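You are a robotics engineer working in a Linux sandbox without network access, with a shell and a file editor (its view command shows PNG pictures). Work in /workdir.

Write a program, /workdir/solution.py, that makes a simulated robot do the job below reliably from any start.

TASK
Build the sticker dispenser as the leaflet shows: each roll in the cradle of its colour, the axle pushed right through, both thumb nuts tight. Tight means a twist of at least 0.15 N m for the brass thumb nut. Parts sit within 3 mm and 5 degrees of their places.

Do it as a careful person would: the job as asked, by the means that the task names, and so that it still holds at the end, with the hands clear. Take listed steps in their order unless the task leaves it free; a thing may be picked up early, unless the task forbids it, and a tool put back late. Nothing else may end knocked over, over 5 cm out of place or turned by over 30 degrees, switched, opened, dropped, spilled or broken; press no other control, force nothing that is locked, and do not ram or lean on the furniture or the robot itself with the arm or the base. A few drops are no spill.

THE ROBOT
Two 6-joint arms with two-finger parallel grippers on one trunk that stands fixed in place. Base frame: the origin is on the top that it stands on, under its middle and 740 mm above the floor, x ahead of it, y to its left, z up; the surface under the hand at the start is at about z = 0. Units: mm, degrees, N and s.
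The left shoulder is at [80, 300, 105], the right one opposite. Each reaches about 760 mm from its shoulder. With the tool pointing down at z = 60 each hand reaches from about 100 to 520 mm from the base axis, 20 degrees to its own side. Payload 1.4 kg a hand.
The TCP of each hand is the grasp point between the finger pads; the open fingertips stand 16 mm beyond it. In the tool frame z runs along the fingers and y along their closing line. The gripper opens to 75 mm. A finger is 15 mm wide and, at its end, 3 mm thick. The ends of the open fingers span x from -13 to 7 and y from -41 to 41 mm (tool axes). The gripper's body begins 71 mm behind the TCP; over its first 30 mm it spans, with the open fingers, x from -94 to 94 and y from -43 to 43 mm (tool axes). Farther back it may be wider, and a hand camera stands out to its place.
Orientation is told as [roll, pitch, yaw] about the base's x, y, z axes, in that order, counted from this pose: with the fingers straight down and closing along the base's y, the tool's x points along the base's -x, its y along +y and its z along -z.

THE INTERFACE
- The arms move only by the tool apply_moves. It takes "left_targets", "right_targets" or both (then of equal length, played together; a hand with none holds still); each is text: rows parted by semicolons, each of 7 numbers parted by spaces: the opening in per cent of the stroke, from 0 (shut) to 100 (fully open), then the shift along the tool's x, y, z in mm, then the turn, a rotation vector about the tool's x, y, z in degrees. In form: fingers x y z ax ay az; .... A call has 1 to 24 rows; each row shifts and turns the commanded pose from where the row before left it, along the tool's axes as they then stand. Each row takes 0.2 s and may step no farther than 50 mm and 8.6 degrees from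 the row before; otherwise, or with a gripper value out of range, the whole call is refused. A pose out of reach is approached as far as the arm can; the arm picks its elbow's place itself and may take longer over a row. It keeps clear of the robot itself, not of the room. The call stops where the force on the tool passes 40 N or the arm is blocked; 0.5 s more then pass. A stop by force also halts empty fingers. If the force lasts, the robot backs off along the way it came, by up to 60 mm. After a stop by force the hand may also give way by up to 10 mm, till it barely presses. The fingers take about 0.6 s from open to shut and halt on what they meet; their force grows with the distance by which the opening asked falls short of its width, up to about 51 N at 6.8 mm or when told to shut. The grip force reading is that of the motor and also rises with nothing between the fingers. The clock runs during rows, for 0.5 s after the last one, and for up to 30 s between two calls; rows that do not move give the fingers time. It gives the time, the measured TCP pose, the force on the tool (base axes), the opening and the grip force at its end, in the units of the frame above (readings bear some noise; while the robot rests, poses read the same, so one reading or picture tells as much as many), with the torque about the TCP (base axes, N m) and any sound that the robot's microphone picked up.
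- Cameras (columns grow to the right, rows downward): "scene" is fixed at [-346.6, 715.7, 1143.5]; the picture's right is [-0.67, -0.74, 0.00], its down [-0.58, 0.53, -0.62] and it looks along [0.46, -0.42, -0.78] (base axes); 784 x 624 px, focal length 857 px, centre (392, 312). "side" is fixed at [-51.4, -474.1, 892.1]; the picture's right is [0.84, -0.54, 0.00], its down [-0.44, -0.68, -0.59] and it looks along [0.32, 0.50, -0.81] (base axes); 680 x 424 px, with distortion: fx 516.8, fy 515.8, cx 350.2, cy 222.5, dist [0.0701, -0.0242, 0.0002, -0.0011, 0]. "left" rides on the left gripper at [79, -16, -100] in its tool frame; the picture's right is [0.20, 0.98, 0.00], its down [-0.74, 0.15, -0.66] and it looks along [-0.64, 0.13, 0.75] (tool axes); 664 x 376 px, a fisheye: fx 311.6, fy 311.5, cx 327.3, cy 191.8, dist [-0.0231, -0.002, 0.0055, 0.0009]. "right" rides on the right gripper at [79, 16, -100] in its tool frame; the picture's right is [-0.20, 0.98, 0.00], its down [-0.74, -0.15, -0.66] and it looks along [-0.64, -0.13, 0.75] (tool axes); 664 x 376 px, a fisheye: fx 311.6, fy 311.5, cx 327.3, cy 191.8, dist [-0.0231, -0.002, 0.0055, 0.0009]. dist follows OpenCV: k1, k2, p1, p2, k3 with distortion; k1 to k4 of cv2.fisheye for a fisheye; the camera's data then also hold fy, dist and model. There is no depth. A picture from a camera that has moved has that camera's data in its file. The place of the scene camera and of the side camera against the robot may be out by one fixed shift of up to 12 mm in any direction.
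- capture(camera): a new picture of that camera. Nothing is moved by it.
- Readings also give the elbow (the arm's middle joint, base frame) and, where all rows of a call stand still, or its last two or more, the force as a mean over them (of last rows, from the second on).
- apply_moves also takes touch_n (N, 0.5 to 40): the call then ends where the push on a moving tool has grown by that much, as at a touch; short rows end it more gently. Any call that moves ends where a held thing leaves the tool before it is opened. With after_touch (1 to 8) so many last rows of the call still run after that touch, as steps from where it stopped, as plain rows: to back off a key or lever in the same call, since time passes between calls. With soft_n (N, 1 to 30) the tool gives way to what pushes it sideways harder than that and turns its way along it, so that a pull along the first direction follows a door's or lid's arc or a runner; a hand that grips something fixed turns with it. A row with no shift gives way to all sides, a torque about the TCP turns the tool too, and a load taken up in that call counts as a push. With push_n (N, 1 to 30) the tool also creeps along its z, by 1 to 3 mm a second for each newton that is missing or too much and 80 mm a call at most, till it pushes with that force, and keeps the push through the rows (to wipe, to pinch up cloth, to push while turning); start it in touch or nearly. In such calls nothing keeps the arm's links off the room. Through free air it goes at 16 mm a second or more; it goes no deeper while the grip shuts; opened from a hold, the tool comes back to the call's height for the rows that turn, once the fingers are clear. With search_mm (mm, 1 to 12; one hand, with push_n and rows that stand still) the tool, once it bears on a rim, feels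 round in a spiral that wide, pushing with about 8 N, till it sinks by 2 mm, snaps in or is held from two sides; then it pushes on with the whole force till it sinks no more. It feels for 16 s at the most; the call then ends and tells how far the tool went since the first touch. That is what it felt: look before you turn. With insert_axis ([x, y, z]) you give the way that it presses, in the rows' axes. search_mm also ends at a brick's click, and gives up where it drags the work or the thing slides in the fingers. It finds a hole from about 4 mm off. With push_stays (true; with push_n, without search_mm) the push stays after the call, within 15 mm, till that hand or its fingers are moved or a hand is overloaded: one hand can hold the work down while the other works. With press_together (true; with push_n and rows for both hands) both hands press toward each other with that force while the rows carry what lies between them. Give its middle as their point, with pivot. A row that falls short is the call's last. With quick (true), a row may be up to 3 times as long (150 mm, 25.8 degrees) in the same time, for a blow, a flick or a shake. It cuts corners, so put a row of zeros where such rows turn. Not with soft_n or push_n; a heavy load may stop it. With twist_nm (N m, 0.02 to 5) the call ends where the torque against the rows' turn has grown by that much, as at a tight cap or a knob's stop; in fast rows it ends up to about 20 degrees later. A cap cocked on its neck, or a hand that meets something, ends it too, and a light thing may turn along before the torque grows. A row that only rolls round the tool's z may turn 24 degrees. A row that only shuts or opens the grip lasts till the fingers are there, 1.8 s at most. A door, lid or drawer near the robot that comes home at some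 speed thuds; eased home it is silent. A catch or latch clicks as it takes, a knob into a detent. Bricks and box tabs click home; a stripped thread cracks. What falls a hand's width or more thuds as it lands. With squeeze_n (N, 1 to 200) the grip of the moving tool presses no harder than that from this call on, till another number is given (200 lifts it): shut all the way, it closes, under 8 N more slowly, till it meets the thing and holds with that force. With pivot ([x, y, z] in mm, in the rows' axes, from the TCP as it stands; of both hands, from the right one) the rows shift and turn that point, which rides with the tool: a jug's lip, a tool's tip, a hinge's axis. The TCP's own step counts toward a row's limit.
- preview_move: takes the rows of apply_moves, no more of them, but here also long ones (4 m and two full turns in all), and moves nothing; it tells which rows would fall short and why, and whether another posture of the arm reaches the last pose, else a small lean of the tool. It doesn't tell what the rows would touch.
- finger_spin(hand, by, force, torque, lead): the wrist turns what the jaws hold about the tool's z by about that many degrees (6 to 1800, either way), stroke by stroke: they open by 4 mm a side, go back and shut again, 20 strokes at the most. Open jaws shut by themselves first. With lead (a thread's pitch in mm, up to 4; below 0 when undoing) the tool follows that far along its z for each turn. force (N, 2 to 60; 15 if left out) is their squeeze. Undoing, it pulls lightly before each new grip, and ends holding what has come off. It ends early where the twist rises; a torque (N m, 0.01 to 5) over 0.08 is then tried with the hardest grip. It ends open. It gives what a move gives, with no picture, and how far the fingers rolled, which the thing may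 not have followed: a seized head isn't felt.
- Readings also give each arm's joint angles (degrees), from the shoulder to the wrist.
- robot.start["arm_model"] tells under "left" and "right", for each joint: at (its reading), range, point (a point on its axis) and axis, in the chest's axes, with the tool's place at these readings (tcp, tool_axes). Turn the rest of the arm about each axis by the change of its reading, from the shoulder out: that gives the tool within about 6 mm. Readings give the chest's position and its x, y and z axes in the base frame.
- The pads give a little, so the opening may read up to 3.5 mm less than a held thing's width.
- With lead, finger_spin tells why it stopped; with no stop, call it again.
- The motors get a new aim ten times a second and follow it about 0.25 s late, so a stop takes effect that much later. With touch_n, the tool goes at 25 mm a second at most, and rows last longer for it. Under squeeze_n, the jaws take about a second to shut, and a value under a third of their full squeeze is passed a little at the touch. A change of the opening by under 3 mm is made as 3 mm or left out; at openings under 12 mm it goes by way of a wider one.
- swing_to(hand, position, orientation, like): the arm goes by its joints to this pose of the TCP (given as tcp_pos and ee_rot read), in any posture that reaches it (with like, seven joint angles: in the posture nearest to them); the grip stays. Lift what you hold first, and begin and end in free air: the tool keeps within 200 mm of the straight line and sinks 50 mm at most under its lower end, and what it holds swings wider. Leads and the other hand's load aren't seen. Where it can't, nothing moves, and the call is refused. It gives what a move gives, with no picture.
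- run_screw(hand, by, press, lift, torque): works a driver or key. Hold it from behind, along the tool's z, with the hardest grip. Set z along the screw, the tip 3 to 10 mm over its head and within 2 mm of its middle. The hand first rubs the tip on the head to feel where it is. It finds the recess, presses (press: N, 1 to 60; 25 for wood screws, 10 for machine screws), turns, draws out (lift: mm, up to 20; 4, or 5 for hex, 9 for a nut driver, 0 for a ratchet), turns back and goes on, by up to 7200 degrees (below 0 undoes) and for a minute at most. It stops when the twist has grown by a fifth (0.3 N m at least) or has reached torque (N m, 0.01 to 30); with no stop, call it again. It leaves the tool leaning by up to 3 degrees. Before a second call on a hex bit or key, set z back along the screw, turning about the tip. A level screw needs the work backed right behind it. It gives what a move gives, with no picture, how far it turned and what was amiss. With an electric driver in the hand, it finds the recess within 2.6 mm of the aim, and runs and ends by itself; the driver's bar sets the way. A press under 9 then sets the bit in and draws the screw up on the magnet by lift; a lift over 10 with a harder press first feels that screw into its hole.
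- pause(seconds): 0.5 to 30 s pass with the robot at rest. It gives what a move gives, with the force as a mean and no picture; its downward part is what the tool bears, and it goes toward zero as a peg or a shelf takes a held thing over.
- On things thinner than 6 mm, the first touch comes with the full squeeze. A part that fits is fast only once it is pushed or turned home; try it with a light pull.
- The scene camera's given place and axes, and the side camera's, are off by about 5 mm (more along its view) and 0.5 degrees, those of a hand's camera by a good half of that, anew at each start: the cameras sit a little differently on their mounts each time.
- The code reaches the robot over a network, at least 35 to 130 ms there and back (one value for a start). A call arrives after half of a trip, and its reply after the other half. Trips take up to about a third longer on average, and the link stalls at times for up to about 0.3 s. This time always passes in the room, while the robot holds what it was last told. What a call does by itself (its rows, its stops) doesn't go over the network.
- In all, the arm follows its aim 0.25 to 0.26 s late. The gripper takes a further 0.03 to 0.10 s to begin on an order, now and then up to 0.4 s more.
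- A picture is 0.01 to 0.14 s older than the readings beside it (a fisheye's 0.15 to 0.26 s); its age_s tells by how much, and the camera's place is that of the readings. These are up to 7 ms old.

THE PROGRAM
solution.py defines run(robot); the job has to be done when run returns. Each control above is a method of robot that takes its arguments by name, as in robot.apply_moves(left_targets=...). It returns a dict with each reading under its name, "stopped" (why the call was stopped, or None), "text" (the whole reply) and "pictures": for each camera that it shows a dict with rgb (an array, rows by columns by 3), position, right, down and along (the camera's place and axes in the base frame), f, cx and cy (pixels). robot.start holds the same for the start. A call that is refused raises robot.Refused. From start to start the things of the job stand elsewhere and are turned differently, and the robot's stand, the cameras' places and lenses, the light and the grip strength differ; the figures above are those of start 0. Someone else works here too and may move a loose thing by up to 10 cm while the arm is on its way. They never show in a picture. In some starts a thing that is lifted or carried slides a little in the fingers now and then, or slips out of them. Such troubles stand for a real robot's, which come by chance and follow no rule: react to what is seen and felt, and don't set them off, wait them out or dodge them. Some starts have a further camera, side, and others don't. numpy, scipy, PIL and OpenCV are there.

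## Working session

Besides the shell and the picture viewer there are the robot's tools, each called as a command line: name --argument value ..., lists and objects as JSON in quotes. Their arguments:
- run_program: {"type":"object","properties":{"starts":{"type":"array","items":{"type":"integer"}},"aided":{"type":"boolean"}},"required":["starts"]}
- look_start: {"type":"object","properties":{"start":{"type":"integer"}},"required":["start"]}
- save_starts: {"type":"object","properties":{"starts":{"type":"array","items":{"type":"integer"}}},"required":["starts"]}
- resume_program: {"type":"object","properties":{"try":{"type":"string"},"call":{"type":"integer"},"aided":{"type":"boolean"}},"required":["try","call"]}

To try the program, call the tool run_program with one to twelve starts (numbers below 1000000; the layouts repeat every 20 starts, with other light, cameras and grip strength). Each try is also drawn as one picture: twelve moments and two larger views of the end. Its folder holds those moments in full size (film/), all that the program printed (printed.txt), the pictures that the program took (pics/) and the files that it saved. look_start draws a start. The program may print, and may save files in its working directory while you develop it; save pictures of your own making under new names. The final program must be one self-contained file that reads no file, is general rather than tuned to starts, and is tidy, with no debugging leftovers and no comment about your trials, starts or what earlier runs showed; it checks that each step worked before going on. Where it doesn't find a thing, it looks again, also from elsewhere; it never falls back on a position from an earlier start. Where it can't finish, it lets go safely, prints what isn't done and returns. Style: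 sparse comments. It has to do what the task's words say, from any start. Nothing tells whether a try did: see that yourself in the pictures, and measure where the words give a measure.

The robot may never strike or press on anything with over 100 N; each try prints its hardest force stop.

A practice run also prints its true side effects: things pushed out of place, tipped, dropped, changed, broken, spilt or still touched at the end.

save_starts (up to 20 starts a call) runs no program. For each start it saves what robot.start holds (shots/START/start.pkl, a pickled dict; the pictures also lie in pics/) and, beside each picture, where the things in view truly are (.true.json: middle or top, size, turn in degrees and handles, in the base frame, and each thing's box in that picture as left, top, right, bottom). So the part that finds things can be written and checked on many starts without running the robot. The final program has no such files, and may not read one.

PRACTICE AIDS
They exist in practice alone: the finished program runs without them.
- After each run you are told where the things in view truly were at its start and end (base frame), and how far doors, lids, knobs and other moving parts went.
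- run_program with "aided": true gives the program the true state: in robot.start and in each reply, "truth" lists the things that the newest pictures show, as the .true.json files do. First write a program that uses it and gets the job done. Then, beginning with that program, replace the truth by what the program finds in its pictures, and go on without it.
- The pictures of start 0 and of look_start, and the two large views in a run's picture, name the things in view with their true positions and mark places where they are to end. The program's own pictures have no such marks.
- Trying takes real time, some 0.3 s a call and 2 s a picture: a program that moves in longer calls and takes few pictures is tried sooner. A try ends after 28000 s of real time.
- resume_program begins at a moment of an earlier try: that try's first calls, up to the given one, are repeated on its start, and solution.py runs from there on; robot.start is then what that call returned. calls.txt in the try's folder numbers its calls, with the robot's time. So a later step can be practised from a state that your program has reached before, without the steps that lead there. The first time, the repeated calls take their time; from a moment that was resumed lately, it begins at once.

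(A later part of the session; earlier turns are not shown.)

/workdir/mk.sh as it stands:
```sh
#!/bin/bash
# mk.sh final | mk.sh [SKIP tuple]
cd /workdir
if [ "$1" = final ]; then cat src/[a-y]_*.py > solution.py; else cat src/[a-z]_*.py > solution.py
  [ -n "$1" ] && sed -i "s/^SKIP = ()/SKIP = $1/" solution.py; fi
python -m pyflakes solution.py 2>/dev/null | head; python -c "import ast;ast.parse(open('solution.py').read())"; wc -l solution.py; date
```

run_program --starts '[200,183,164,175,176,166,165,162,169,170,173,167]'

```text
start 200: the program ran to its end; ended at 1982 s after 1172 calls; force stops 0; side effects: none; picture: runs/041_start200/film.png
truly, at the start (base frame, mm): divider plate middle [340.0, 490.0, 36.0], turned 0.0 degrees; divider plate middle [340.0, 451.0, 36.0], turned 0.0 degrees; divider plate middle [340.0, 412.0, 36.0], turned 0.0 degrees; divider plate middle [340.0, 373.0, 36.0], turned 0.0 degrees; divider plate middle [340.0, 334.0, 36.0], turned 0.0 degrees; divider plate middle [340.0, 295.0, 36.0], turned 0.0 degrees; divider plate middle [340.0, 256.0, 36.0], turned 0.0 degrees; purple sticker roll middle [425.0, -251.0, 40.0], turned 125.0 degrees; yellow sticker roll middle [265.0, -135.0, 40.0], turned -90.0 degrees; green sticker roll middle [404.0, -335.0, 40.0], turned -107.0 degrees; blue sticker roll middle [373.0, -80.0, 40.0], turned -58.0 degrees; red sticker roll middle [215.0, -297.0, 40.0], turned 93.0 degrees; orange sticker roll middle [203.0, -204.0, 40.0], turned 23.0 degrees; steel axle middle [410.0, 80.0, 28.0], turned -90.0 degrees; peel bar middle [200.0, 375.0, 27.0], turned -90.0 degrees; brass thumb nut middle [147.0, -176.0, 18.0], turned -84.0 degrees
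truly, at the end (base frame, mm): divider plate middle [279.0, 180.0, 46.0], turned -1.0 degrees; divider plate middle [278.0, 147.0, 46.0], turned -1.0 degrees; divider plate middle [278.0, 114.0, 46.0], turned -1.0 degrees; divider plate middle [277.0, 81.0, 46.0], turned -1.0 degrees; divider plate middle [277.0, 48.0, 46.0], turned -1.0 degrees; divider plate middle [276.0, 15.0, 46.0], turned -1.0 degrees; divider plate middle [276.0, -18.0, 46.0], turned -1.0 degrees; purple sticker roll middle [279.0, 163.0, 58.0], turned -91.0 degrees; yellow sticker roll middle [278.0, 132.0, 58.0], turned -91.0 degrees; green sticker roll middle [278.0, 97.0, 58.0], turned -91.0 degrees; blue sticker roll middle [277.0, 65.0, 58.0], turned 89.0 degrees; red sticker roll middle [276.0, 31.0, 58.0], turned -91.0 degrees; orange sticker roll middle [277.0, -2.0, 58.0], turned 89.0 degrees; steel axle middle [276.0, 80.0, 57.0], turned -91.0 degrees; peel bar middle [215.0, 83.0, 40.0], turned 89.0 degrees; brass thumb nut middle [218.0, 196.0, 49.0], turned -56.0 degrees

start 183: the program ran to its end; ended at 1707 s after 967 calls; force stops 0; side effects: none; picture: runs/041_start183/film.png
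truly, at the start (base frame, mm): divider plate middle [340.0, 490.0, 36.0], turned 0.0 degrees; divider plate middle [340.0, 451.0, 36.0], turned 0.0 degrees; divider plate middle [340.0, 412.0, 36.0], turned 0.0 degrees; divider plate middle [340.0, 373.0, 36.0], turned 0.0 degrees; divider plate middle [340.0, 334.0, 36.0], turned 0.0 degrees; divider plate middle [340.0, 295.0, 36.0], turned 0.0 degrees; divider plate middle [340.0, 256.0, 36.0], turned 0.0 degrees; purple sticker roll middle [388.0, -273.0, 40.0], turned -4.0 degrees; yellow sticker roll middle [260.0, -101.0, 40.0], turned 8.0 degrees; green sticker roll middle [398.0, -336.0, 40.0], turned 113.0 degrees; blue sticker roll middle [413.0, -122.0, 40.0], turned -153.0 degrees; red sticker roll middle [308.0, -319.0, 40.0], turned -7.0 degrees; orange sticker roll middle [265.0, -220.0, 40.0], turned -90.0 degrees; steel axle middle [410.0, 80.0, 28.0], turned -90.0 degrees; peel bar middle [200.0, 375.0, 27.0], turned -90.0 degrees; brass thumb nut middle [129.0, -175.0, 11.0], turned -118.0 degrees
truly, at the end (base frame, mm): divider plate middle [281.0, 179.0, 46.0], turned 0.0 degrees; divider plate middle [281.0, 146.0, 46.0], turned 0.0 degrees; divider plate middle [281.0, 113.0, 46.0], turned 0.0 degrees; divider plate middle [281.0, 80.0, 46.0], turned 0.0 degrees; divider plate middle [280.0, 47.0, 46.0], turned 0.0 degrees; divider plate middle [280.0, 15.0, 46.0], turned 0.0 degrees; divider plate middle [280.0, -19.0, 46.0], turned 0.0 degrees; purple sticker roll middle [280.0, 165.0, 58.0], turned 90.0 degrees; yellow sticker roll middle [281.0, 131.0, 58.0], turned -90.0 degrees; green sticker roll middle [279.0, 97.0, 58.0], turned -90.0 degrees; blue sticker roll middle [281.0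, 65.0, 58.0], turned -90.0 degrees; red sticker roll middle [279.0, 32.0, 58.0], turned 90.0 degrees; orange sticker roll middle [280.0, -3.0, 58.0], turned -90.0 degrees; steel axle middle [280.0, 80.0, 57.0], turned -91.0 degrees; peel bar middle [218.0, 81.0, 40.0], turned 90.0 degrees; brass thumb nut middle [218.0, -33.0, 49.0], turned 167.0 degrees

start 164: the program ran to its end; ended at 1702 s after 941 calls; force stops 0; side effects: none; picture: runs/041_start164/film.png
truly, at the start (base frame, mm): divider plate middle [390.0, 540.0, 36.0], turned 0.0 degrees; divider plate middle [390.0, 501.0, 36.0], turned 0.0 degrees; divider plate middle [390.0, 462.0, 36.0], turned 0.0 degrees; divider plate middle [390.0, 423.0, 36.0], turned 0.0 degrees; divider plate middle [390.0, 384.0, 36.0], turned 0.0 degrees; divider plate middle [390.0, 345.0, 36.0], turned 0.0 degrees; divider plate middle [390.0, 306.0, 36.0], turned 0.0 degrees; purple sticker roll middle [474.0, -168.0, 40.0], turned -89.0 degrees; yellow sticker roll middle [315.0, -85.0, 40.0], turned -90.0 degrees; green sticker roll middle [435.0, -288.0, 40.0], turned 98.0 degrees; blue sticker roll middle [412.0, -48.0, 40.0], turned 115.0 degrees; red sticker roll middle [356.0, -264.0, 40.0], turned -167.0 degrees; orange sticker roll middle [315.0, -170.0, 40.0], turned -90.0 degrees; steel axle middle [460.0, 130.0, 28.0], turned -90.0 degrees; peel bar middle [250.0, 425.0, 27.0], turned -90.0 degrees; brass thumb nut middle [176.0, -127.0, 6.0], turned 29.0 degrees
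truly, at the end (base frame, mm): divider plate middle [330.0, 229.0, 46.0], turned 0.0 degrees; divider plate middle [330.0, 196.0, 46.0], turned 0.0 degrees; divider plate middle [329.0, 163.0, 46.0], turned 0.0 degrees; divider plate middle [329.0, 130.0, 46.0], turned 0.0 degrees; divider plate middle [329.0, 97.0, 46.0], turned 0.0 degrees; divider plate middle [329.0, 64.0, 46.0], turned 0.0 degrees; divider plate middle [329.0, 31.0, 46.0], turned 0.0 degrees; purple sticker roll middle [330.0, 213.0, 58.0], turned -90.0 degrees; yellow sticker roll middle [331.0, 179.0, 58.0], turned -90.0 degrees; green sticker roll middle [329.0, 148.0, 58.0], turned -90.0 degrees; blue sticker roll middle [329.0, 113.0, 58.0], turned 90.0 degrees; red sticker roll middle [329.0, 81.0, 58.0], turned -91.0 degrees; orange sticker roll middle [330.0, 48.0, 58.0], turned -90.0 degrees; steel axle middle [329.0, 129.0, 57.0], turned -90.0 degrees; peel bar middle [268.0, 131.0, 40.0], turned 90.0 degrees; brass thumb nut middle [268.0, 244.0, 49.0], turned 104.0 degrees

start 175: the program ran to its end; ended at 1567 s after 899 calls; force stops 0; side effects: none; picture: runs/041_start175/film.png
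truly, at the start (base frame, mm): divider plate middle [340.0, 440.0, 36.0], turned 0.0 degrees; divider plate middle [340.0, 401.0, 36.0], turned 0.0 degrees; divider plate middle [340.0, 362.0, 36.0], turned 0.0 degrees; divider plate middle [340.0, 323.0, 36.0], turned 0.0 degrees; divider plate middle [340.0, 284.0, 36.0], turned 0.0 degrees; divider plate middle [340.0, 245.0, 36.0], turned 0.0 degrees; divider plate middle [340.0, 206.0, 36.0], turned 0.0 degrees; purple sticker roll middle [396.0, -245.0, 40.0], turned -90.0 degrees; yellow sticker roll middle [265.0, -185.0, 40.0], turned -90.0 degrees; green sticker roll middle [338.0, -376.0, 40.0], turned 6.0 degrees; blue sticker roll middle [369.0, -133.0, 40.0], turned -75.0 degrees; red sticker roll middle [262.0, -375.0, 40.0], turned 137.0 degrees; orange sticker roll middle [283.0, -305.0, 40.0], turned -136.0 degrees; steel axle middle [410.0, 30.0, 28.0], turned -90.0 degrees; peel bar middle [200.0, 325.0, 27.0], turned -90.0 degrees; brass thumb nut middle [125.0, -227.0, 6.0], turned 174.0 degrees
truly, at the end (base frame, mm): divider plate middle [280.0, 129.0, 46.0], turned 0.0 degrees; divider plate middle [280.0, 96.0, 46.0], turned 0.0 degrees; divider plate middle [280.0, 63.0, 46.0], turned 0.0 degrees; divider plate middle [280.0, 30.0, 46.0], turned 0.0 degrees; divider plate middle [280.0, -2.0, 46.0], turned 0.0 degrees; divider plate middle [280.0, -35.0, 46.0], turned 0.0 degrees; divider plate middle [280.0, -69.0, 46.0], turned 0.0 degrees; purple sticker roll middle [280.0, 115.0, 58.0], turned -90.0 degrees; yellow sticker roll middle [280.0, 81.0, 58.0], turned -90.0 degrees; green sticker roll middle [280.0, 48.0, 58.0], turned 90.0 degrees; blue sticker roll middle [280.0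, 15.0, 58.0], turned -90.0 degrees; red sticker roll middle [280.0, -19.0, 58.0], turned -90.0 degrees; orange sticker roll middle [280.0, -52.0, 58.0], turned -90.0 degrees; steel axle middle [280.0, 30.0, 57.0], turned -90.0 degrees; peel bar middle [218.0, 31.0, 40.0], turned 90.0 degrees; brass thumb nut middle [219.0, 145.0, 49.0], turned -132.0 degrees

start 176: the program ran to its end; ended at 1574 s after 914 calls; force stops 0; side effects: none; picture: runs/041_start176/film.png
truly, at the start (base frame, mm): divider plate middle [390.0, 340.0, 36.0], turned 0.0 degrees; divider plate middle [390.0, 301.0, 36.0], turned 0.0 degrees; divider plate middle [390.0, 262.0, 36.0], turned 0.0 degrees; divider plate middle [390.0, 223.0, 36.0], turned 0.0 degrees; divider plate middle [390.0, 184.0, 36.0], turned 0.0 degrees; divider plate middle [390.0, 145.0, 36.0], turned 0.0 degrees; divider plate middle [390.0, 106.0, 36.0], turned 0.0 degrees; purple sticker roll middle [446.0, -399.0, 40.0], turned -126.0 degrees; yellow sticker roll middle [313.0, -267.0, 40.0], turned -77.0 degrees; green sticker roll middle [425.0, -455.0, 40.0], turned -90.0 degrees; blue sticker roll middle [412.0, -259.0, 40.0], turned -81.0 degrees; red sticker roll middle [360.0, -488.0, 40.0], turned 159.0 degrees; orange sticker roll middle [344.0, -412.0, 40.0], turned -6.0 degrees; steel axle middle [460.0, -70.0, 28.0], turned -90.0 degrees; peel bar middle [250.0, 225.0, 27.0], turned -90.0 degrees; brass thumb nut middle [230.0, -330.0, 18.0], turned -90.0 degrees
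truly, at the end (base frame, mm): divider plate middle [330.0, 29.0, 46.0], turned 0.0 degrees; divider plate middle [330.0, -4.0, 46.0], turned -1.0 degrees; divider plate middle [330.0, -37.0, 46.0], turned 0.0 degrees; divider plate middle [330.0, -70.0, 46.0], turned 0.0 degrees; divider plate middle [329.0, -103.0, 46.0], turned 0.0 degrees; divider plate middle [329.0, -135.0, 46.0], turned 0.0 degrees; divider plate middle [329.0, -169.0, 46.0], turned 0.0 degrees; purple sticker roll middle [329.0, 12.0, 58.0], turned -91.0 degrees; yellow sticker roll middle [329.0, -20.0, 58.0], turned 90.0 degrees; green sticker roll middle [329.0, -53.0, 58.0], turned 91.0 degrees; blue sticker roll middle [330.0, -86.0, 58.0], turned -90.0 degrees; red sticker roll middle [330.0, -119.0, 58.0], turned -88.0 degrees; orange sticker roll middle [329.0, -150.0, 58.0], turned 89.0 degrees; steel axle middle [330.0, -70.0, 57.0], turned -90.0 degrees; peel bar middle [268.0, -69.0, 40.0], turned -91.0 degrees; brass thumb nut middle [268.0, 45.0, 49.0], turned 15.0 degrees

start 166: the program ran to its end; ended at 1406 s after 759 calls; force stops 0; side effects: none; picture: runs/041_start166/film.png
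truly, at the start (base frame, mm): divider plate middle [390.0, 390.0, 36.0], turned 0.0 degrees; divider plate middle [390.0, 351.0, 36.0], turned 0.0 degrees; divider plate middle [390.0, 312.0, 36.0], turned 0.0 degrees; divider plate middle [390.0, 273.0, 36.0], turned 0.0 degrees; divider plate middle [390.0, 234.0, 36.0], turned 0.0 degrees; divider plate middle [390.0, 195.0, 36.0], turned 0.0 degrees; divider plate middle [390.0, 156.0, 36.0], turned 0.0 degrees; purple sticker roll middle [461.0, -348.0, 40.0], turned 33.0 degrees; yellow sticker roll middle [315.0, -235.0, 40.0], turned -90.0 degrees; green sticker roll middle [437.0, -435.0, 40.0], turned -146.0 degrees; blue sticker roll middle [481.0, -231.0, 40.0], turned 104.0 degrees; red sticker roll middle [311.0, -435.0, 40.0], turned -138.0 degrees; orange sticker roll middle [296.0, -365.0, 40.0], turned 80.0 degrees; steel axle middle [460.0, -20.0, 28.0], turned -90.0 degrees; peel bar middle [250.0, 275.0, 27.0], turned -90.0 degrees; brass thumb nut middle [246.0, -281.0, 18.0], turned 36.0 degrees
truly, at the end (base frame, mm): divider plate middle [330.0, 79.0, 46.0], turned 0.0 degrees; divider plate middle [330.0, 46.0, 46.0], turned 0.0 degrees; divider plate middle [329.0, 13.0, 46.0], turned 0.0 degrees; divider plate middle [330.0, -20.0, 46.0], turned 0.0 degrees; divider plate middle [329.0, -53.0, 46.0], turned 0.0 degrees; divider plate middle [329.0, -86.0, 46.0], turned 0.0 degrees; divider plate middle [329.0, -119.0, 46.0], turned 0.0 degrees; purple sticker roll middle [329.0, 63.0, 58.0], turned 90.0 degrees; yellow sticker roll middle [329.0, 31.0, 58.0], turned -90.0 degrees; green sticker roll middle [331.0, -4.0, 58.0], turned -90.0 degrees; blue sticker roll middle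 [329.0, -35.0, 58.0], turned -90.0 degrees; red sticker roll middle [329.0, -69.0, 58.0], turned -90.0 degrees; orange sticker roll middle [329.0, -103.0, 58.0], turned -90.0 degrees; steel axle middle [330.0, -20.0, 57.0], turned -91.0 degrees; peel bar middle [268.0, -20.0, 40.0], turned -90.0 degrees; brass thumb nut middle [268.0, 95.0, 49.0], turned 108.0 degrees

start 165: the program ran to its end; ended at 1675 s after 990 calls; force stops 0; side effects: none; picture: runs/041_start165/film.png
truly, at the start (base frame, mm): divider plate middle [390.0, 540.0, 36.0], turned 0.0 degrees; divider plate middle [390.0, 501.0, 36.0], turned 0.0 degrees; divider plate middle [390.0, 462.0, 36.0], turned 0.0 degrees; divider plate middle [390.0, 423.0, 36.0], turned 0.0 degrees; divider plate middle [390.0, 384.0, 36.0], turned 0.0 degrees; divider plate middle [390.0, 345.0, 36.0], turned 0.0 degrees; divider plate middle [390.0, 306.0, 36.0], turned 0.0 degrees; purple sticker roll middle [431.0, -205.0, 40.0], turned 71.0 degrees; yellow sticker roll middle [315.0, -85.0, 40.0], turned -90.0 degrees; green sticker roll middle [391.0, -293.0, 40.0], turned 123.0 degrees; blue sticker roll middle [437.0, -56.0, 40.0], turned -24.0 degrees; red sticker roll middle [270.0, -284.0, 40.0], turned -17.0 degrees; orange sticker roll middle [325.0, -225.0, 40.0], turned -1.0 degrees; steel axle middle [460.0, 130.0, 28.0], turned -90.0 degrees; peel bar middle [250.0, 425.0, 27.0], turned -90.0 degrees; brass thumb nut middle [230.0, -130.0, 18.0], turned -90.0 degrees
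truly, at the end (base frame, mm): divider plate middle [330.0, 229.0, 46.0], turned 0.0 degrees; divider plate middle [330.0, 196.0, 46.0], turned 0.0 degrees; divider plate middle [330.0, 163.0, 46.0], turned 0.0 degrees; divider plate middle [330.0, 131.0, 46.0], turned 0.0 degrees; divider plate middle [330.0, 97.0, 46.0], turned 0.0 degrees; divider plate middle [329.0, 64.0, 46.0], turned 0.0 degrees; divider plate middle [329.0, 31.0, 46.0], turned 0.0 degrees; purple sticker roll middle [330.0, 212.0, 58.0], turned 90.0 degrees; yellow sticker roll middle [329.0, 180.0, 58.0], turned -90.0 degrees; green sticker roll middle [331.0, 148.0, 58.0], turned -90.0 degrees; blue sticker roll middle [329.0, 113.0, 58.0], turned -90.0 degrees; red sticker roll middle [329.0, 82.0, 58.0], turned 90.0 degrees; orange sticker roll middle [329.0, 50.0, 58.0], turned 90.0 degrees; steel axle middle [330.0, 130.0, 57.0], turned -91.0 degrees; peel bar middle [267.0, 131.0, 40.0], turned 90.0 degrees; brass thumb nut middle [268.0, 17.0, 49.0], turned 31.0 degrees

start 162: the program ran to its end; ended at 1704 s after 961 calls; force stops 0; side effects: none; picture: runs/041_start162/film.png
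truly, at the start (base frame, mm): divider plate middle [390.0, 440.0, 36.0], turned 0.0 degrees; divider plate middle [390.0, 401.0, 36.0], turned 0.0 degrees; divider plate middle [390.0, 362.0, 36.0], turned 0.0 degrees; divider plate middle [390.0, 323.0, 36.0], turned 0.0 degrees; divider plate middle [390.0, 284.0, 36.0], turned 0.0 degrees; divider plate middle [390.0, 245.0, 36.0], turned 0.0 degrees; divider plate middle [390.0, 206.0, 36.0], turned 0.0 degrees; purple sticker roll middle [412.0, -309.0, 40.0], turned 112.0 degrees; yellow sticker roll middle [332.0, -156.0, 40.0], turned -176.0 degrees; green sticker roll middle [425.0, -355.0, 40.0], turned -90.0 degrees; blue sticker roll middle [380.0, -171.0, 40.0], turned 178.0 degrees; red sticker roll middle [352.0, -401.0, 40.0], turned 64.0 degrees; orange sticker roll middle [347.0, -295.0, 40.0], turned -25.0 degrees; steel axle middle [460.0, 30.0, 28.0], turned -90.0 degrees; peel bar middle [250.0, 325.0, 27.0], turned -90.0 degrees; brass thumb nut middle [230.0, -230.0, 18.0], turned -90.0 degrees
truly, at the end (base frame, mm): divider plate middle [330.0, 129.0, 46.0], turned 0.0 degrees; divider plate middle [330.0, 96.0, 46.0], turned 0.0 degrees; divider plate middle [330.0, 63.0, 46.0], turned 0.0 degrees; divider plate middle [330.0, 30.0, 46.0], turned 0.0 degrees; divider plate middle [329.0, -3.0, 46.0], turned 0.0 degrees; divider plate middle [329.0, -36.0, 46.0], turned 0.0 degrees; divider plate middle [328.0, -69.0, 46.0], turned 0.0 degrees; purple sticker roll middle [329.0, 114.0, 58.0], turned -90.0 degrees; yellow sticker roll middle [330.0, 79.0, 58.0], turned -90.0 degrees; green sticker roll middle [329.0, 48.0, 58.0], turned -89.0 degrees; blue sticker roll middle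 [329.0, 13.0, 58.0], turned -90.0 degrees; red sticker roll middle [330.0, -20.0, 58.0], turned 90.0 degrees; orange sticker roll middle [328.0, -53.0, 58.0], turned 91.0 degrees; steel axle middle [330.0, 30.0, 57.0], turned -91.0 degrees; peel bar middle [266.0, 31.0, 40.0], turned 90.0 degrees; brass thumb nut middle [267.0, -83.0, 49.0], turned -38.0 degrees

start 169: the program ran to its end; ended at 1566 s after 832 calls; force stops 0; side effects: none; picture: runs/041_start169/film.png
truly, at the start (base frame, mm): divider plate middle [390.0, 440.0, 36.0], turned 0.0 degrees; divider plate middle [390.0, 401.0, 36.0], turned 0.0 degrees; divider plate middle [390.0, 362.0, 36.0], turned 0.0 degrees; divider plate middle [390.0, 323.0, 36.0], turned 0.0 degrees; divider plate middle [390.0, 284.0, 36.0], turned 0.0 degrees; divider plate middle [390.0, 245.0, 36.0], turned 0.0 degrees; divider plate middle [390.0, 206.0, 36.0], turned 0.0 degrees; purple sticker roll middle [552.0, -290.0, 28.0], turned 73.0 degrees; yellow sticker roll middle [314.0, -145.0, 40.0], turned 119.0 degrees; green sticker roll middle [398.0, -386.0, 40.0], turned -101.0 degrees; blue sticker roll middle [480.0, -182.0, 40.0], turned 23.0 degrees; red sticker roll middle [352.0, -328.0, 40.0], turned -79.0 degrees; orange sticker roll middle [315.0, -270.0, 40.0], turned -90.0 degrees; steel axle middle [460.0, 30.0, 28.0], turned -90.0 degrees; peel bar middle [250.0, 325.0, 27.0], turned -90.0 degrees; brass thumb nut middle [230.0, -230.0, 18.0], turned -90.0 degrees
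truly, at the end (base frame, mm): divider plate middle [330.0, 129.0, 46.0], turned 0.0 degrees; divider plate middle [330.0, 96.0, 46.0], turned 0.0 degrees; divider plate middle [330.0, 64.0, 46.0], turned 0.0 degrees; divider plate middle [329.0, 30.0, 46.0], turned 0.0 degrees; divider plate middle [330.0, -3.0, 46.0], turned 0.0 degrees; divider plate middle [329.0, -36.0, 46.0], turned 0.0 degrees; divider plate middle [329.0, -69.0, 46.0], turned 0.0 degrees; purple sticker roll middle [329.0, 114.0, 58.0], turned 90.0 degrees; yellow sticker roll middle [330.0, 80.0, 58.0], turned 90.0 degrees; green sticker roll middle [329.0, 48.0, 58.0], turned 90.0 degrees; blue sticker roll middle [330.0, 14.0, 58.0], turned 90.0 degrees; red sticker roll middle [329.0, -20.0, 58.0], turned 90.0 degrees; orange sticker roll middle [329.0, -53.0, 58.0], turned -90.0 degrees; steel axle middle [329.0, 30.0, 57.0], turned -90.0 degrees; peel bar middle [268.0, 31.0, 40.0], turned 90.0 degrees; brass thumb nut middle [268.0, 145.0, 49.0], turned -79.0 degrees

start 170: the program ran to its end; ended at 1785 s after 960 calls; force stops 0; side effects: none; picture: runs/041_start170/film.png
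truly, at the start (base frame, mm): divider plate middle [390.0, 440.0, 36.0], turned 0.0 degrees; divider plate middle [390.0, 401.0, 36.0], turned 0.0 degrees; divider plate middle [390.0, 362.0, 36.0], turned 0.0 degrees; divider plate middle [390.0, 323.0, 36.0], turned 0.0 degrees; divider plate middle [390.0, 284.0, 36.0], turned 0.0 degrees; divider plate middle [390.0, 245.0, 36.0], turned 0.0 degrees; divider plate middle [390.0, 206.0, 36.0], turned 0.0 degrees; purple sticker roll middle [398.0, -313.0, 40.0], turned -72.0 degrees; yellow sticker roll middle [301.0, -148.0, 40.0], turned -79.0 degrees; green sticker roll middle [479.0, -334.0, 40.0], turned 60.0 degrees; blue sticker roll middle [442.0, -160.0, 40.0], turned 93.0 degrees; red sticker roll middle [332.0, -389.0, 40.0], turned 14.0 degrees; orange sticker roll middle [315.0, -270.0, 40.0], turned -90.0 degrees; steel axle middle [460.0, 30.0, 28.0], turned -90.0 degrees; peel bar middle [250.0, 325.0, 27.0], turned -90.0 degrees; brass thumb nut middle [230.0, -230.0, 18.0], turned -90.0 degrees
truly, at the end (base frame, mm): divider plate middle [329.0, 129.0, 46.0], turned 0.0 degrees; divider plate middle [330.0, 96.0, 46.0], turned 0.0 degrees; divider plate middle [329.0, 63.0, 46.0], turned 0.0 degrees; divider plate middle [329.0, 30.0, 46.0], turned 0.0 degrees; divider plate middle [329.0, -3.0, 46.0], turned 0.0 degrees; divider plate middle [329.0, -36.0, 46.0], turned 0.0 degrees; divider plate middle [328.0, -69.0, 46.0], turned 0.0 degrees; purple sticker roll middle [329.0, 115.0, 58.0], turned 90.0 degrees; yellow sticker roll middle [329.0, 81.0, 58.0], turned -90.0 degrees; green sticker roll middle [329.0, 48.0, 58.0], turned 90.0 degrees; blue sticker roll middle [329.0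, 15.0, 58.0], turned 90.0 degrees; red sticker roll middle [330.0, -18.0, 58.0], turned 90.0 degrees; orange sticker roll middle [328.0, -54.0, 58.0], turned -90.0 degrees; steel axle middle [329.0, 29.0, 57.0], turned -91.0 degrees; peel bar middle [267.0, 30.0, 40.0], turned 90.0 degrees; brass thumb nut middle [267.0, -84.0, 49.0], turned -39.0 degrees

start 173: the program ran to its end; ended at 1651 s after 963 calls; force stops 0; side effects: none; picture: runs/041_start173/film.png
truly, at the start (base frame, mm): divider plate middle [340.0, 540.0, 36.0], turned 0.0 degrees; divider plate middle [340.0, 501.0, 36.0], turned 0.0 degrees; divider plate middle [340.0, 462.0, 36.0], turned 0.0 degrees; divider plate middle [340.0, 423.0, 36.0], turned 0.0 degrees; divider plate middle [340.0, 384.0, 36.0], turned 0.0 degrees; divider plate middle [340.0, 345.0, 36.0], turned 0.0 degrees; divider plate middle [340.0, 306.0, 36.0], turned 0.0 degrees; purple sticker roll middle [382.0, -210.0, 40.0], turned 81.0 degrees; yellow sticker roll middle [265.0, -85.0, 40.0], turned -90.0 degrees; green sticker roll middle [342.0, -294.0, 40.0], turned -149.0 degrees; blue sticker roll middle [381.0, -39.0, 40.0], turned -93.0 degrees; red sticker roll middle [246.0, -295.0, 40.0], turned -41.0 degrees; orange sticker roll middle [262.0, -149.0, 40.0], turned -109.0 degrees; steel axle middle [410.0, 130.0, 28.0], turned -90.0 degrees; peel bar middle [200.0, 425.0, 27.0], turned -90.0 degrees; brass thumb nut middle [180.0, -130.0, 18.0], turned -90.0 degrees
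truly, at the end (base frame, mm): divider plate middle [280.0, 229.0, 46.0], turned 0.0 degrees; divider plate middle [280.0, 196.0, 46.0], turned 0.0 degrees; divider plate middle [280.0, 163.0, 46.0], turned 0.0 degrees; divider plate middle [280.0, 130.0, 46.0], turned 0.0 degrees; divider plate middle [279.0, 97.0, 46.0], turned 0.0 degrees; divider plate middle [279.0, 64.0, 46.0], turned 0.0 degrees; divider plate middle [279.0, 31.0, 46.0], turned 0.0 degrees; purple sticker roll middle [279.0, 214.0, 58.0], turned 90.0 degrees; yellow sticker roll middle [279.0, 181.0, 58.0], turned -90.0 degrees; green sticker roll middle [280.0, 148.0, 58.0], turned -90.0 degrees; blue sticker roll middle [280.0, 115.0, 58.0], turned -90.0 degrees; red sticker roll middle [279.0, 82.0, 58.0], turned 88.0 degrees; orange sticker roll middle [279.0, 49.0, 58.0], turned -90.0 degrees; steel axle middle [279.0, 130.0, 57.0], turned -90.0 degrees; peel bar middle [217.0, 130.0, 40.0], turned 90.0 degrees; brass thumb nut middle [218.0, 244.0, 49.0], turned -6.0 degrees

start 167: the program ran to its end; ended at 1532 s after 835 calls; force stops 0; side effects: none; picture: runs/041_start167/film.png
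truly, at the start (base frame, mm): divider plate middle [390.0, 440.0, 36.0], turned 0.0 degrees; divider plate middle [390.0, 401.0, 36.0], turned 0.0 degrees; divider plate middle [390.0, 362.0, 36.0], turned 0.0 degrees; divider plate middle [390.0, 323.0, 36.0], turned 0.0 degrees; divider plate middle [390.0, 284.0, 36.0], turned 0.0 degrees; divider plate middle [390.0, 245.0, 36.0], turned 0.0 degrees; divider plate middle [390.0, 206.0, 36.0], turned 0.0 degrees; purple sticker roll middle [461.0, -246.0, 40.0], turned 71.0 degrees; yellow sticker roll middle [313.0, -163.0, 40.0], turned -2.0 degrees; green sticker roll middle [403.0, -382.0, 40.0], turned 101.0 degrees; blue sticker roll middle [475.0, -155.0, 40.0], turned 79.0 degrees; red sticker roll middle [312.0, -380.0, 40.0], turned 47.0 degrees; orange sticker roll middle [271.0, -300.0, 40.0], turned -29.0 degrees; steel axle middle [460.0, 30.0, 28.0], turned -90.0 degrees; peel bar middle [250.0, 325.0, 27.0], turned -90.0 degrees; brass thumb nut middle [230.0, -230.0, 18.0], turned -90.0 degrees
truly, at the end (base frame, mm): divider plate middle [331.0, 129.0, 46.0], turned 0.0 degrees; divider plate middle [330.0, 96.0, 46.0], turned 0.0 degrees; divider plate middle [330.0, 63.0, 46.0], turned 0.0 degrees; divider plate middle [330.0, 30.0, 46.0], turned 0.0 degrees; divider plate middle [329.0, -3.0, 46.0], turned -1.0 degrees; divider plate middle [329.0, -35.0, 46.0], turned 0.0 degrees; divider plate middle [328.0, -69.0, 46.0], turned 0.0 degrees; purple sticker roll middle [330.0, 115.0, 58.0], turned 90.0 degrees; yellow sticker roll middle [329.0, 82.0, 58.0], turned -91.0 degrees; green sticker roll middle [329.0, 48.0, 58.0], turned -90.0 degrees; blue sticker roll middle [330.0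, 14.0, 58.0], turned 90.0 degrees; red sticker roll middle [329.0, -18.0, 58.0], turned 90.0 degrees; orange sticker roll middle [329.0, -52.0, 58.0], turned 90.0 degrees; steel axle middle [330.0, 30.0, 57.0], turned -91.0 degrees; peel bar middle [268.0, 31.0, 40.0], turned 90.0 degrees; brass thumb nut middle [268.0, 145.0, 49.0], turned -58.0 degrees
```

```bash
cd /workdir && for d in runs/041_start*; do echo "== $d"; grep -E "Trying again|Stopped|built|Not done|BASE SLID|Traceback" $d/printed.txt | cut -c1-140; grep STRAIN $d/printed.txt | awk '{printf "%s:%s ", $2, $8} END {print ""}'; done; grep -E "gauge .* roll" runs/041_start167/printed.txt | tail -6;  grep -E "gauge .* roll" runs/041_start176/printed.txt | tail -6
```

```text
== runs/041_start162
The dispenser is built.
left:0.32 left:0.38 right:0.46 right:0.28 
== runs/041_start164
The dispenser is built.
left:0.36 left:0.35 left:0.19 left:0.33 left:0.37 
== runs/041_start165
The dispenser is built.
left:0.28 left:0.28 left:0.43 left:0.39 
== runs/041_start166
The dispenser is built.
left:0.32 left:0.30 right:0.31 right:0.35 
== runs/041_start167
The dispenser is built.
left:0.30 left:0.36 right:0.34 right:0.33 
== runs/041_start169
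The dispenser is built.
left:0.19 left:0.30 left:0.37 right:0.30 right:0.30 
== runs/041_start170
The dispenser is built.
left:0.37 left:0.44 right:0.24 right:0.28 right:0.35 
== runs/041_start173
The dispenser is built.
left:0.30 left:0.35 left:0.27 left:0.23 left:0.34 
== runs/041_start175
The dispenser is built.
left:0.19 left:0.23 left:0.31 left:0.36 left:0.38 
== runs/041_start176
Trying again: the thumb nut 2 slid down its stud, so it has to be turned over.
The dispenser is built.
left:0.31 left:0.29 right:0.18 right:0.33 right:0.32 
== runs/041_start183
Trying again: the yellow roll has tipped in the fingers.
The dispenser is built.
left:0.37 left:0.29 left:0.17 left:0.21 left:0.28 
== runs/041_start200
Trying again: the axle slipped out.
Trying again: the thumb nut 1 is not where it was.
Trying again: the thumb nut 2 slid down its stud, so it has to be turned over.
  BASE SLID (array([ 2.16, -0.38,  0.  ,  0.  ,  0.  ,  0.96]),)
Trying again: the thumb nut 2 does not come away.
Trying again: the thumb nut 2 slid down its stud, so it has to be turned over.
The dispenser is built.
left:0.33 left:0.35 left:0.28 left:0.37 
  gauge purple roll ok 0.91/72 [-0.   1.3  0.1 -1.2 -0.  -0.9]
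  gauge yellow roll ok 0.92/88 [-0.8  1.5  0.1 -0.3 -0.  -1. ]
  gauge green roll ok 0.80/105 [-1.1  0.9  0.9  0.  -0.   0.3]
  gauge blue roll ok 0.79/105 [ 0.1  0.4  0.8 -0.6 -0.   0. ]
  gauge red roll ok 0.97/111 [-1.   1.3  0.8 -0.5 -0.  -0.2]
  gauge orange roll ok 0.82/108 [-0.8  0.5  0.5 -0.4 -0.   0.1]
  gauge purple roll ok 0.78/97 [-1.  -1.   0.  -0.3  0.  -0.2]
  gauge yellow roll ok 0.87/116 [-0.6  0.5  0.4  0.4 -0.   0.2]
  gauge green roll ok 0.89/116 [-0.8  0.6  0.4  0.1 -0.   0.4]
  gauge blue roll ok 0.73/82 [-0.3  0.4  0.   0.  -0.   0.2]
  gauge red roll ok 0.93/121 [-0.   0.3  0.2 -0.  -0.   2. ]
  gauge orange roll ok 0.85/99 [-0.6  1.8  0.  -0.4 -0.  -0.4]
```

```bash
cd /workdir && awk '/slid down its stud/{f=1} f' runs/041_start200/printed.txt | grep -vE "travel|preview" | cut -c1-150 | head -48; echo ......;  grep -B12 -A6 "axle slipped out" runs/041_start200/printed.txt | cut -c1-150
```

```text
Trying again: the thumb nut 2 slid down its stud, so it has to be turned over.
    opening 37 -> 36.4 0.2
    line err [-0.6 -0.5  0.  -0.   0.2 -0. ] F [-3.8, 5.6, -4.3]
PLAN thumb nut 2 right cost 0.0 via [  40. -180.   18.] w 22 z [-0.  0. -1.] [ 0. -0. -1.] 0.3s
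[1398] pic 192 right kit 0.78/207 [ 0.58 -0.78  0.03 -0.08 -0.02 -0.18] 
  refit thumb nut 2 ok 0.70 n55 [ -62.1 -113.8   48.8] off 0.6 mm 0.4 deg
    line err [-0.5  0.2  0.2  0.1 -0.1 -0.1] F [-0.3, -0.9, 2.4]
    opening 0 -> 22.3 23.7
    line err [ -1.4   0.4 -12.6  -0.    1.2   1.7] F [-3.4, -5.8, -11.3]
    line err [-1.9  1.1  1.   0.4  0.2  0.7] F [1.8, 4.6, 1.0]
    opening 34 -> 33.8 0.1
    line err [ 0.  -0.1 -0.8  0.1 -0.1 -0.1] F [-0.5, -0.4, -1.9]
  BASE SLID (array([ 2.16, -0.38,  0.  ,  0.  ,  0.  ,  0.96]),)
[1411] pic 193 right kit 0.74/220 [ 2.6  -0.67 -0.2   0.01 -0.02  1.18] 
[1411] pic 193 right kit 0.74/220 [ 2.6  -0.67 -0.2   0.01 -0.02  1.18] 
  refit thumb nut 2 ok 0.69 n64 [ -61.9 -114.2   49.7] off 0.4 mm 0.9 deg
Trying again: the thumb nut 2 does not come away.
    opening 34 -> 33.8 0.1
    line err [-0.1  0.1  1.   0.2 -0.1  0. ] F [-2.3, -2.4, -2.8]
[1427] pic 194 left kit 0.71/228 [ 1.8   0.35 -0.01  0.04 -0.04  0.04] 
Trying again: the thumb nut 2 slid down its stud, so it has to be turned over.
    opening 37 -> 36.4 0.0
    line err [-0.7  0.6 -0.7  0.1  0.1  0.1] F [-1.5, 4.1, -2.9]
PLAN thumb nut 2 right cost 0.1 via [ -55. -345.   18.] w 22 z [ 0.  0. -1.] [ 0. -0. -1.] 0.3s
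[1442] pic 195 right kit 0.54/172 [ 1.   -0.86  0.14 -0.09 -0.08 -0.21] 
  refit thumb nut 2 ok 0.63 n59 [ -61.7 -113.9   49.4] off 0.3 mm 0.0 deg
    line err [-1.6 -0.5 -1.  -0.3  0.3 -0.1] F [0.2, -1.2, 1.7]
    opening 0 -> 20.2 22.7
    line err [ 0.1  0.3 -0.7  0.  -0.   0.1] F [0.6, -0.6, -2.9]
[1455] pic 196 right kit 0.72/261 [-0.1   0.29 -0.15  0.01  0.02  0.08] 
  held thumb nut 2 0.76/36 v1 sure at [   6.  -231.3   -9.2   -0.3    0.6    0. ] hold [-0.6  0.1 10. ] chg [-0.5  0.3  0.3]
    line err [-1.8 -0.6 -1.7 -0.3  0.4 -0. ] F [0.0, 0.1, 2.6]
    shake [-1.8 -0.6 -1.7 -0.3  0.4 -0. ] -> [ 0.3  0.3 -0.1 -0.1  0.   0.1]
[1460] pic 197 right kit 0.65/194 [ 0.08 -0.19 -0.02  0.03 -0.   -0.08] 
  held thumb nut 2 0.66/31 v1 sure at [   7.5 -230.9  -19.7   -0.     0.2   -0. ] hold [-0.7  0.  10.2] chg [-0.1  0.2  0.1]
    line err [-0.3 -0.1  3.9 -0.1  0.4  0.1] F [-0.8, 0.5, 5.0]
[1462] pic 198 right kit 0.64/191 [-0.07 -0.2  -0.08 -0.01  0.03 -0.04] 
  held thumb nut 2 0.68/32 v1 sure at [   6.6 -231.3  -31.1   -0.1    0.4    0. ] hold [-0.7  0.1 10.3] chg [-0.  0.  0.]
    opening 34 -> 33.8 0.0
    line err [ 0.4  1.1  2.5  0.2 -0.3 -0.1] F [-0.9, 1.2, -2.8]
[1466] pic 199 right kit 0.65/315 [ 0.43  0.33  0.    0.   -0.02  0.06] 
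  refit thumb nut 2 ok 0.63 n59 [ -55.6 -345.2   18.2] off 233.4 mm 0.5 deg
PLAN thumb nut 2 left cost 6.9 via [ -55.   -255.     24.05] w 22 z [ 0.38 -0.67 -0.64] [-0.45 -0.38 -0.81] 2.4s
[1485] pic 200 left kit 0.79/261 [-0.14 -0.85  0.25 -0.27 -0.03  0.03] 
  refit thumb nut 2 ok 0.71 n71 [ -55.5 -345.2   18. ] off 233.4 mm 0.4 deg
    line err [-0.6  0.6  1.4  0.3  0.3  0.1] F [-2.2, 9.6, 0.0]
    opening 0 -> 20.9 23.3
    line err [ 0.   2.  -3.1  0.6  0.1 -0.1] F [-0.6, 0.4, -2.8]
......
  gauge red roll ok 0.91/109 [-1.1  1.4 -0.  -0.4 -0.  -0.2]
  gauge orange roll ok 0.84/116 [-0.  -0.7 -0.1  0.  -0.   0.4]
REVIEW wrong: []
PLAN axle right cost 5.0 final w 19.6 z [ 0.    0.5  -0.87] [ 0.    0.5  -0.87] 1.9s
  [589] travel left [ 20. -20.  95.  80.   0.   0.] err [-1.3 -0.4 -0.7  0.2  0.2 -0.4]
  [594] travel right [28. 27. 84. 55. 27. 60.] err [-0.5 -1.1  0.2 -0.2  0.3 -0.3]
[594] pic 89 right kit 0.67/176 [ 0.73 -0.56  0.2   0.02 -0.05 -0.18] 
  refit axle ok 0.44 n154 [130.4   1.6  27.4] off 133.2 mm 0.2 deg
    line err [-1.4 -0.1  0.4  0.   0.3  0.2] F [-1.9, -2.0, 0.2]
    line err [-0.5 -1.   0.3  0.3  0.2 -0.1] F [1.5, -0.4, 2.1]
    opening 0 -> 18.7 50.6
    REPLY stopped in row 6 (right hand): the held thing left the tool; the commanded pose is now the measured one ['stopped in row 6 (right hand): the
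Trying again: the axle slipped out.
    opening 14.0 -> 14.0 0.1
    line err [-0.3  0.1 -1.5 -0.2 -0.  -0.1] F [-1.1, -0.1, -3.1]
  [612] travel right [-20. -20.  95.  80.   0.   0.] err [-0.1 -0.   0.8 -0.1 -0.2 -0.1]
[616] pic 90 left kit 0.83/414 [ 0.42  0.98  0.49 -0.16  0.04  0.27] 
[620] pic 91 left kit 0.92/513 [-1.   -1.49 -0.81  0.08  0.13 -0.17] 
  study axle True [132.88  -2.92  23.35]
```

```bash
cd /workdir && rm -rf v/src_bak_final && cp -r src v/src_bak_final && ./mk.sh final && awk 'length>130' solution.py | wc -l && python -m pyflakes solution.py; grep -nE "print\(|open\(|pickle|truth|import " solution.py; grep -nE "#" solution.py | cut -c1-150; sed -n 1,30p solution.py
```

```text
2211 solution.py
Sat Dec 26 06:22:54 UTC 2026
0
5:import contextlib
6:import copy
7:import heapq
8:import itertools
10:import cv2
11:import numpy as np
12:from scipy.spatial import ConvexHull
13:from scipy.spatial.transform import Rotation
2155:                print(f'Trying again: {trouble}.')
2208:        print(f'Stopped: {trouble}.')
2211:    print('Not done: ' + ', '.join(left) + '.' if left else 'The dispenser is built.')
18:# ---------------------------------------------------------------- geometry
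96:# ---------------------------------------------------------------- seeing
404:# ---------------------------------------------------------------- the arms' kinematics
473:# ---------------------------------------------------------------- shapes
474:# Places are in the kit's frame: origin under the middle of the cradles, y along the axle, z up from the table.
596:# ---------------------------------------------------------------- where the hands truly are
684:# ---------------------------------------------------------------- one arm
861:# ---------------------------------------------------------------- the parts and the ways to hold them
1009:# ---------------------------------------------------------------- finding a part in pictures
1115:# ---------------------------------------------------------------- the scene: what stands where, and getting about in it
1212:    # ------------------------------------------------------------ travel
1271:    # ------------------------------------------------------------ looking
1444:    # ------------------------------------------------------------ finding the kit
1486:# ---------------------------------------------------------------- choosing hand and grip
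1581:# ---------------------------------------------------------------- finding, taking and setting down
1825:# ---------------------------------------------------------------- the job
1829:TIGHT, FIRM = 0.17, 0.26  # N m beyond the wrist's own friction
1912:    # ------------------------------------------------------------ the axle
1966:    # ------------------------------------------------------------ the bar and the nuts
2063:    # ------------------------------------------------------------ the order of things
2084:                'extra': lambda arm, tools: 6 * (arm.side == 'left')}  # the left hand is in a better place to watch the tip
"""Builds the sticker dispenser: plates, rolls, axle, peel bar and thumb nuts, in the leaflet's order.

The hand cameras fit edge models to the kit, which both finds the parts and corrects the arms' readings.
"""
import contextlib
import copy
import heapq
import itertools

import cv2
import numpy as np
from scipy.spatial import ConvexHull
from scipy.spatial.transform import Rotation

X, Y, Z = np.eye(3)


# ---------------------------------------------------------------- geometry

def turn(vector):
    return Rotation.from_rotvec(np.radians(vector)).as_matrix()


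def turn_of(R):
    return np.degrees(Rotation.from_matrix(R).as_rotvec())


def pose(p=(0, 0, 0), R=np.eye(3)):
    T = np.eye(4)
    T[:3, :3], T[:3, 3] = R, p
python3.13: No module named pyflakes
```

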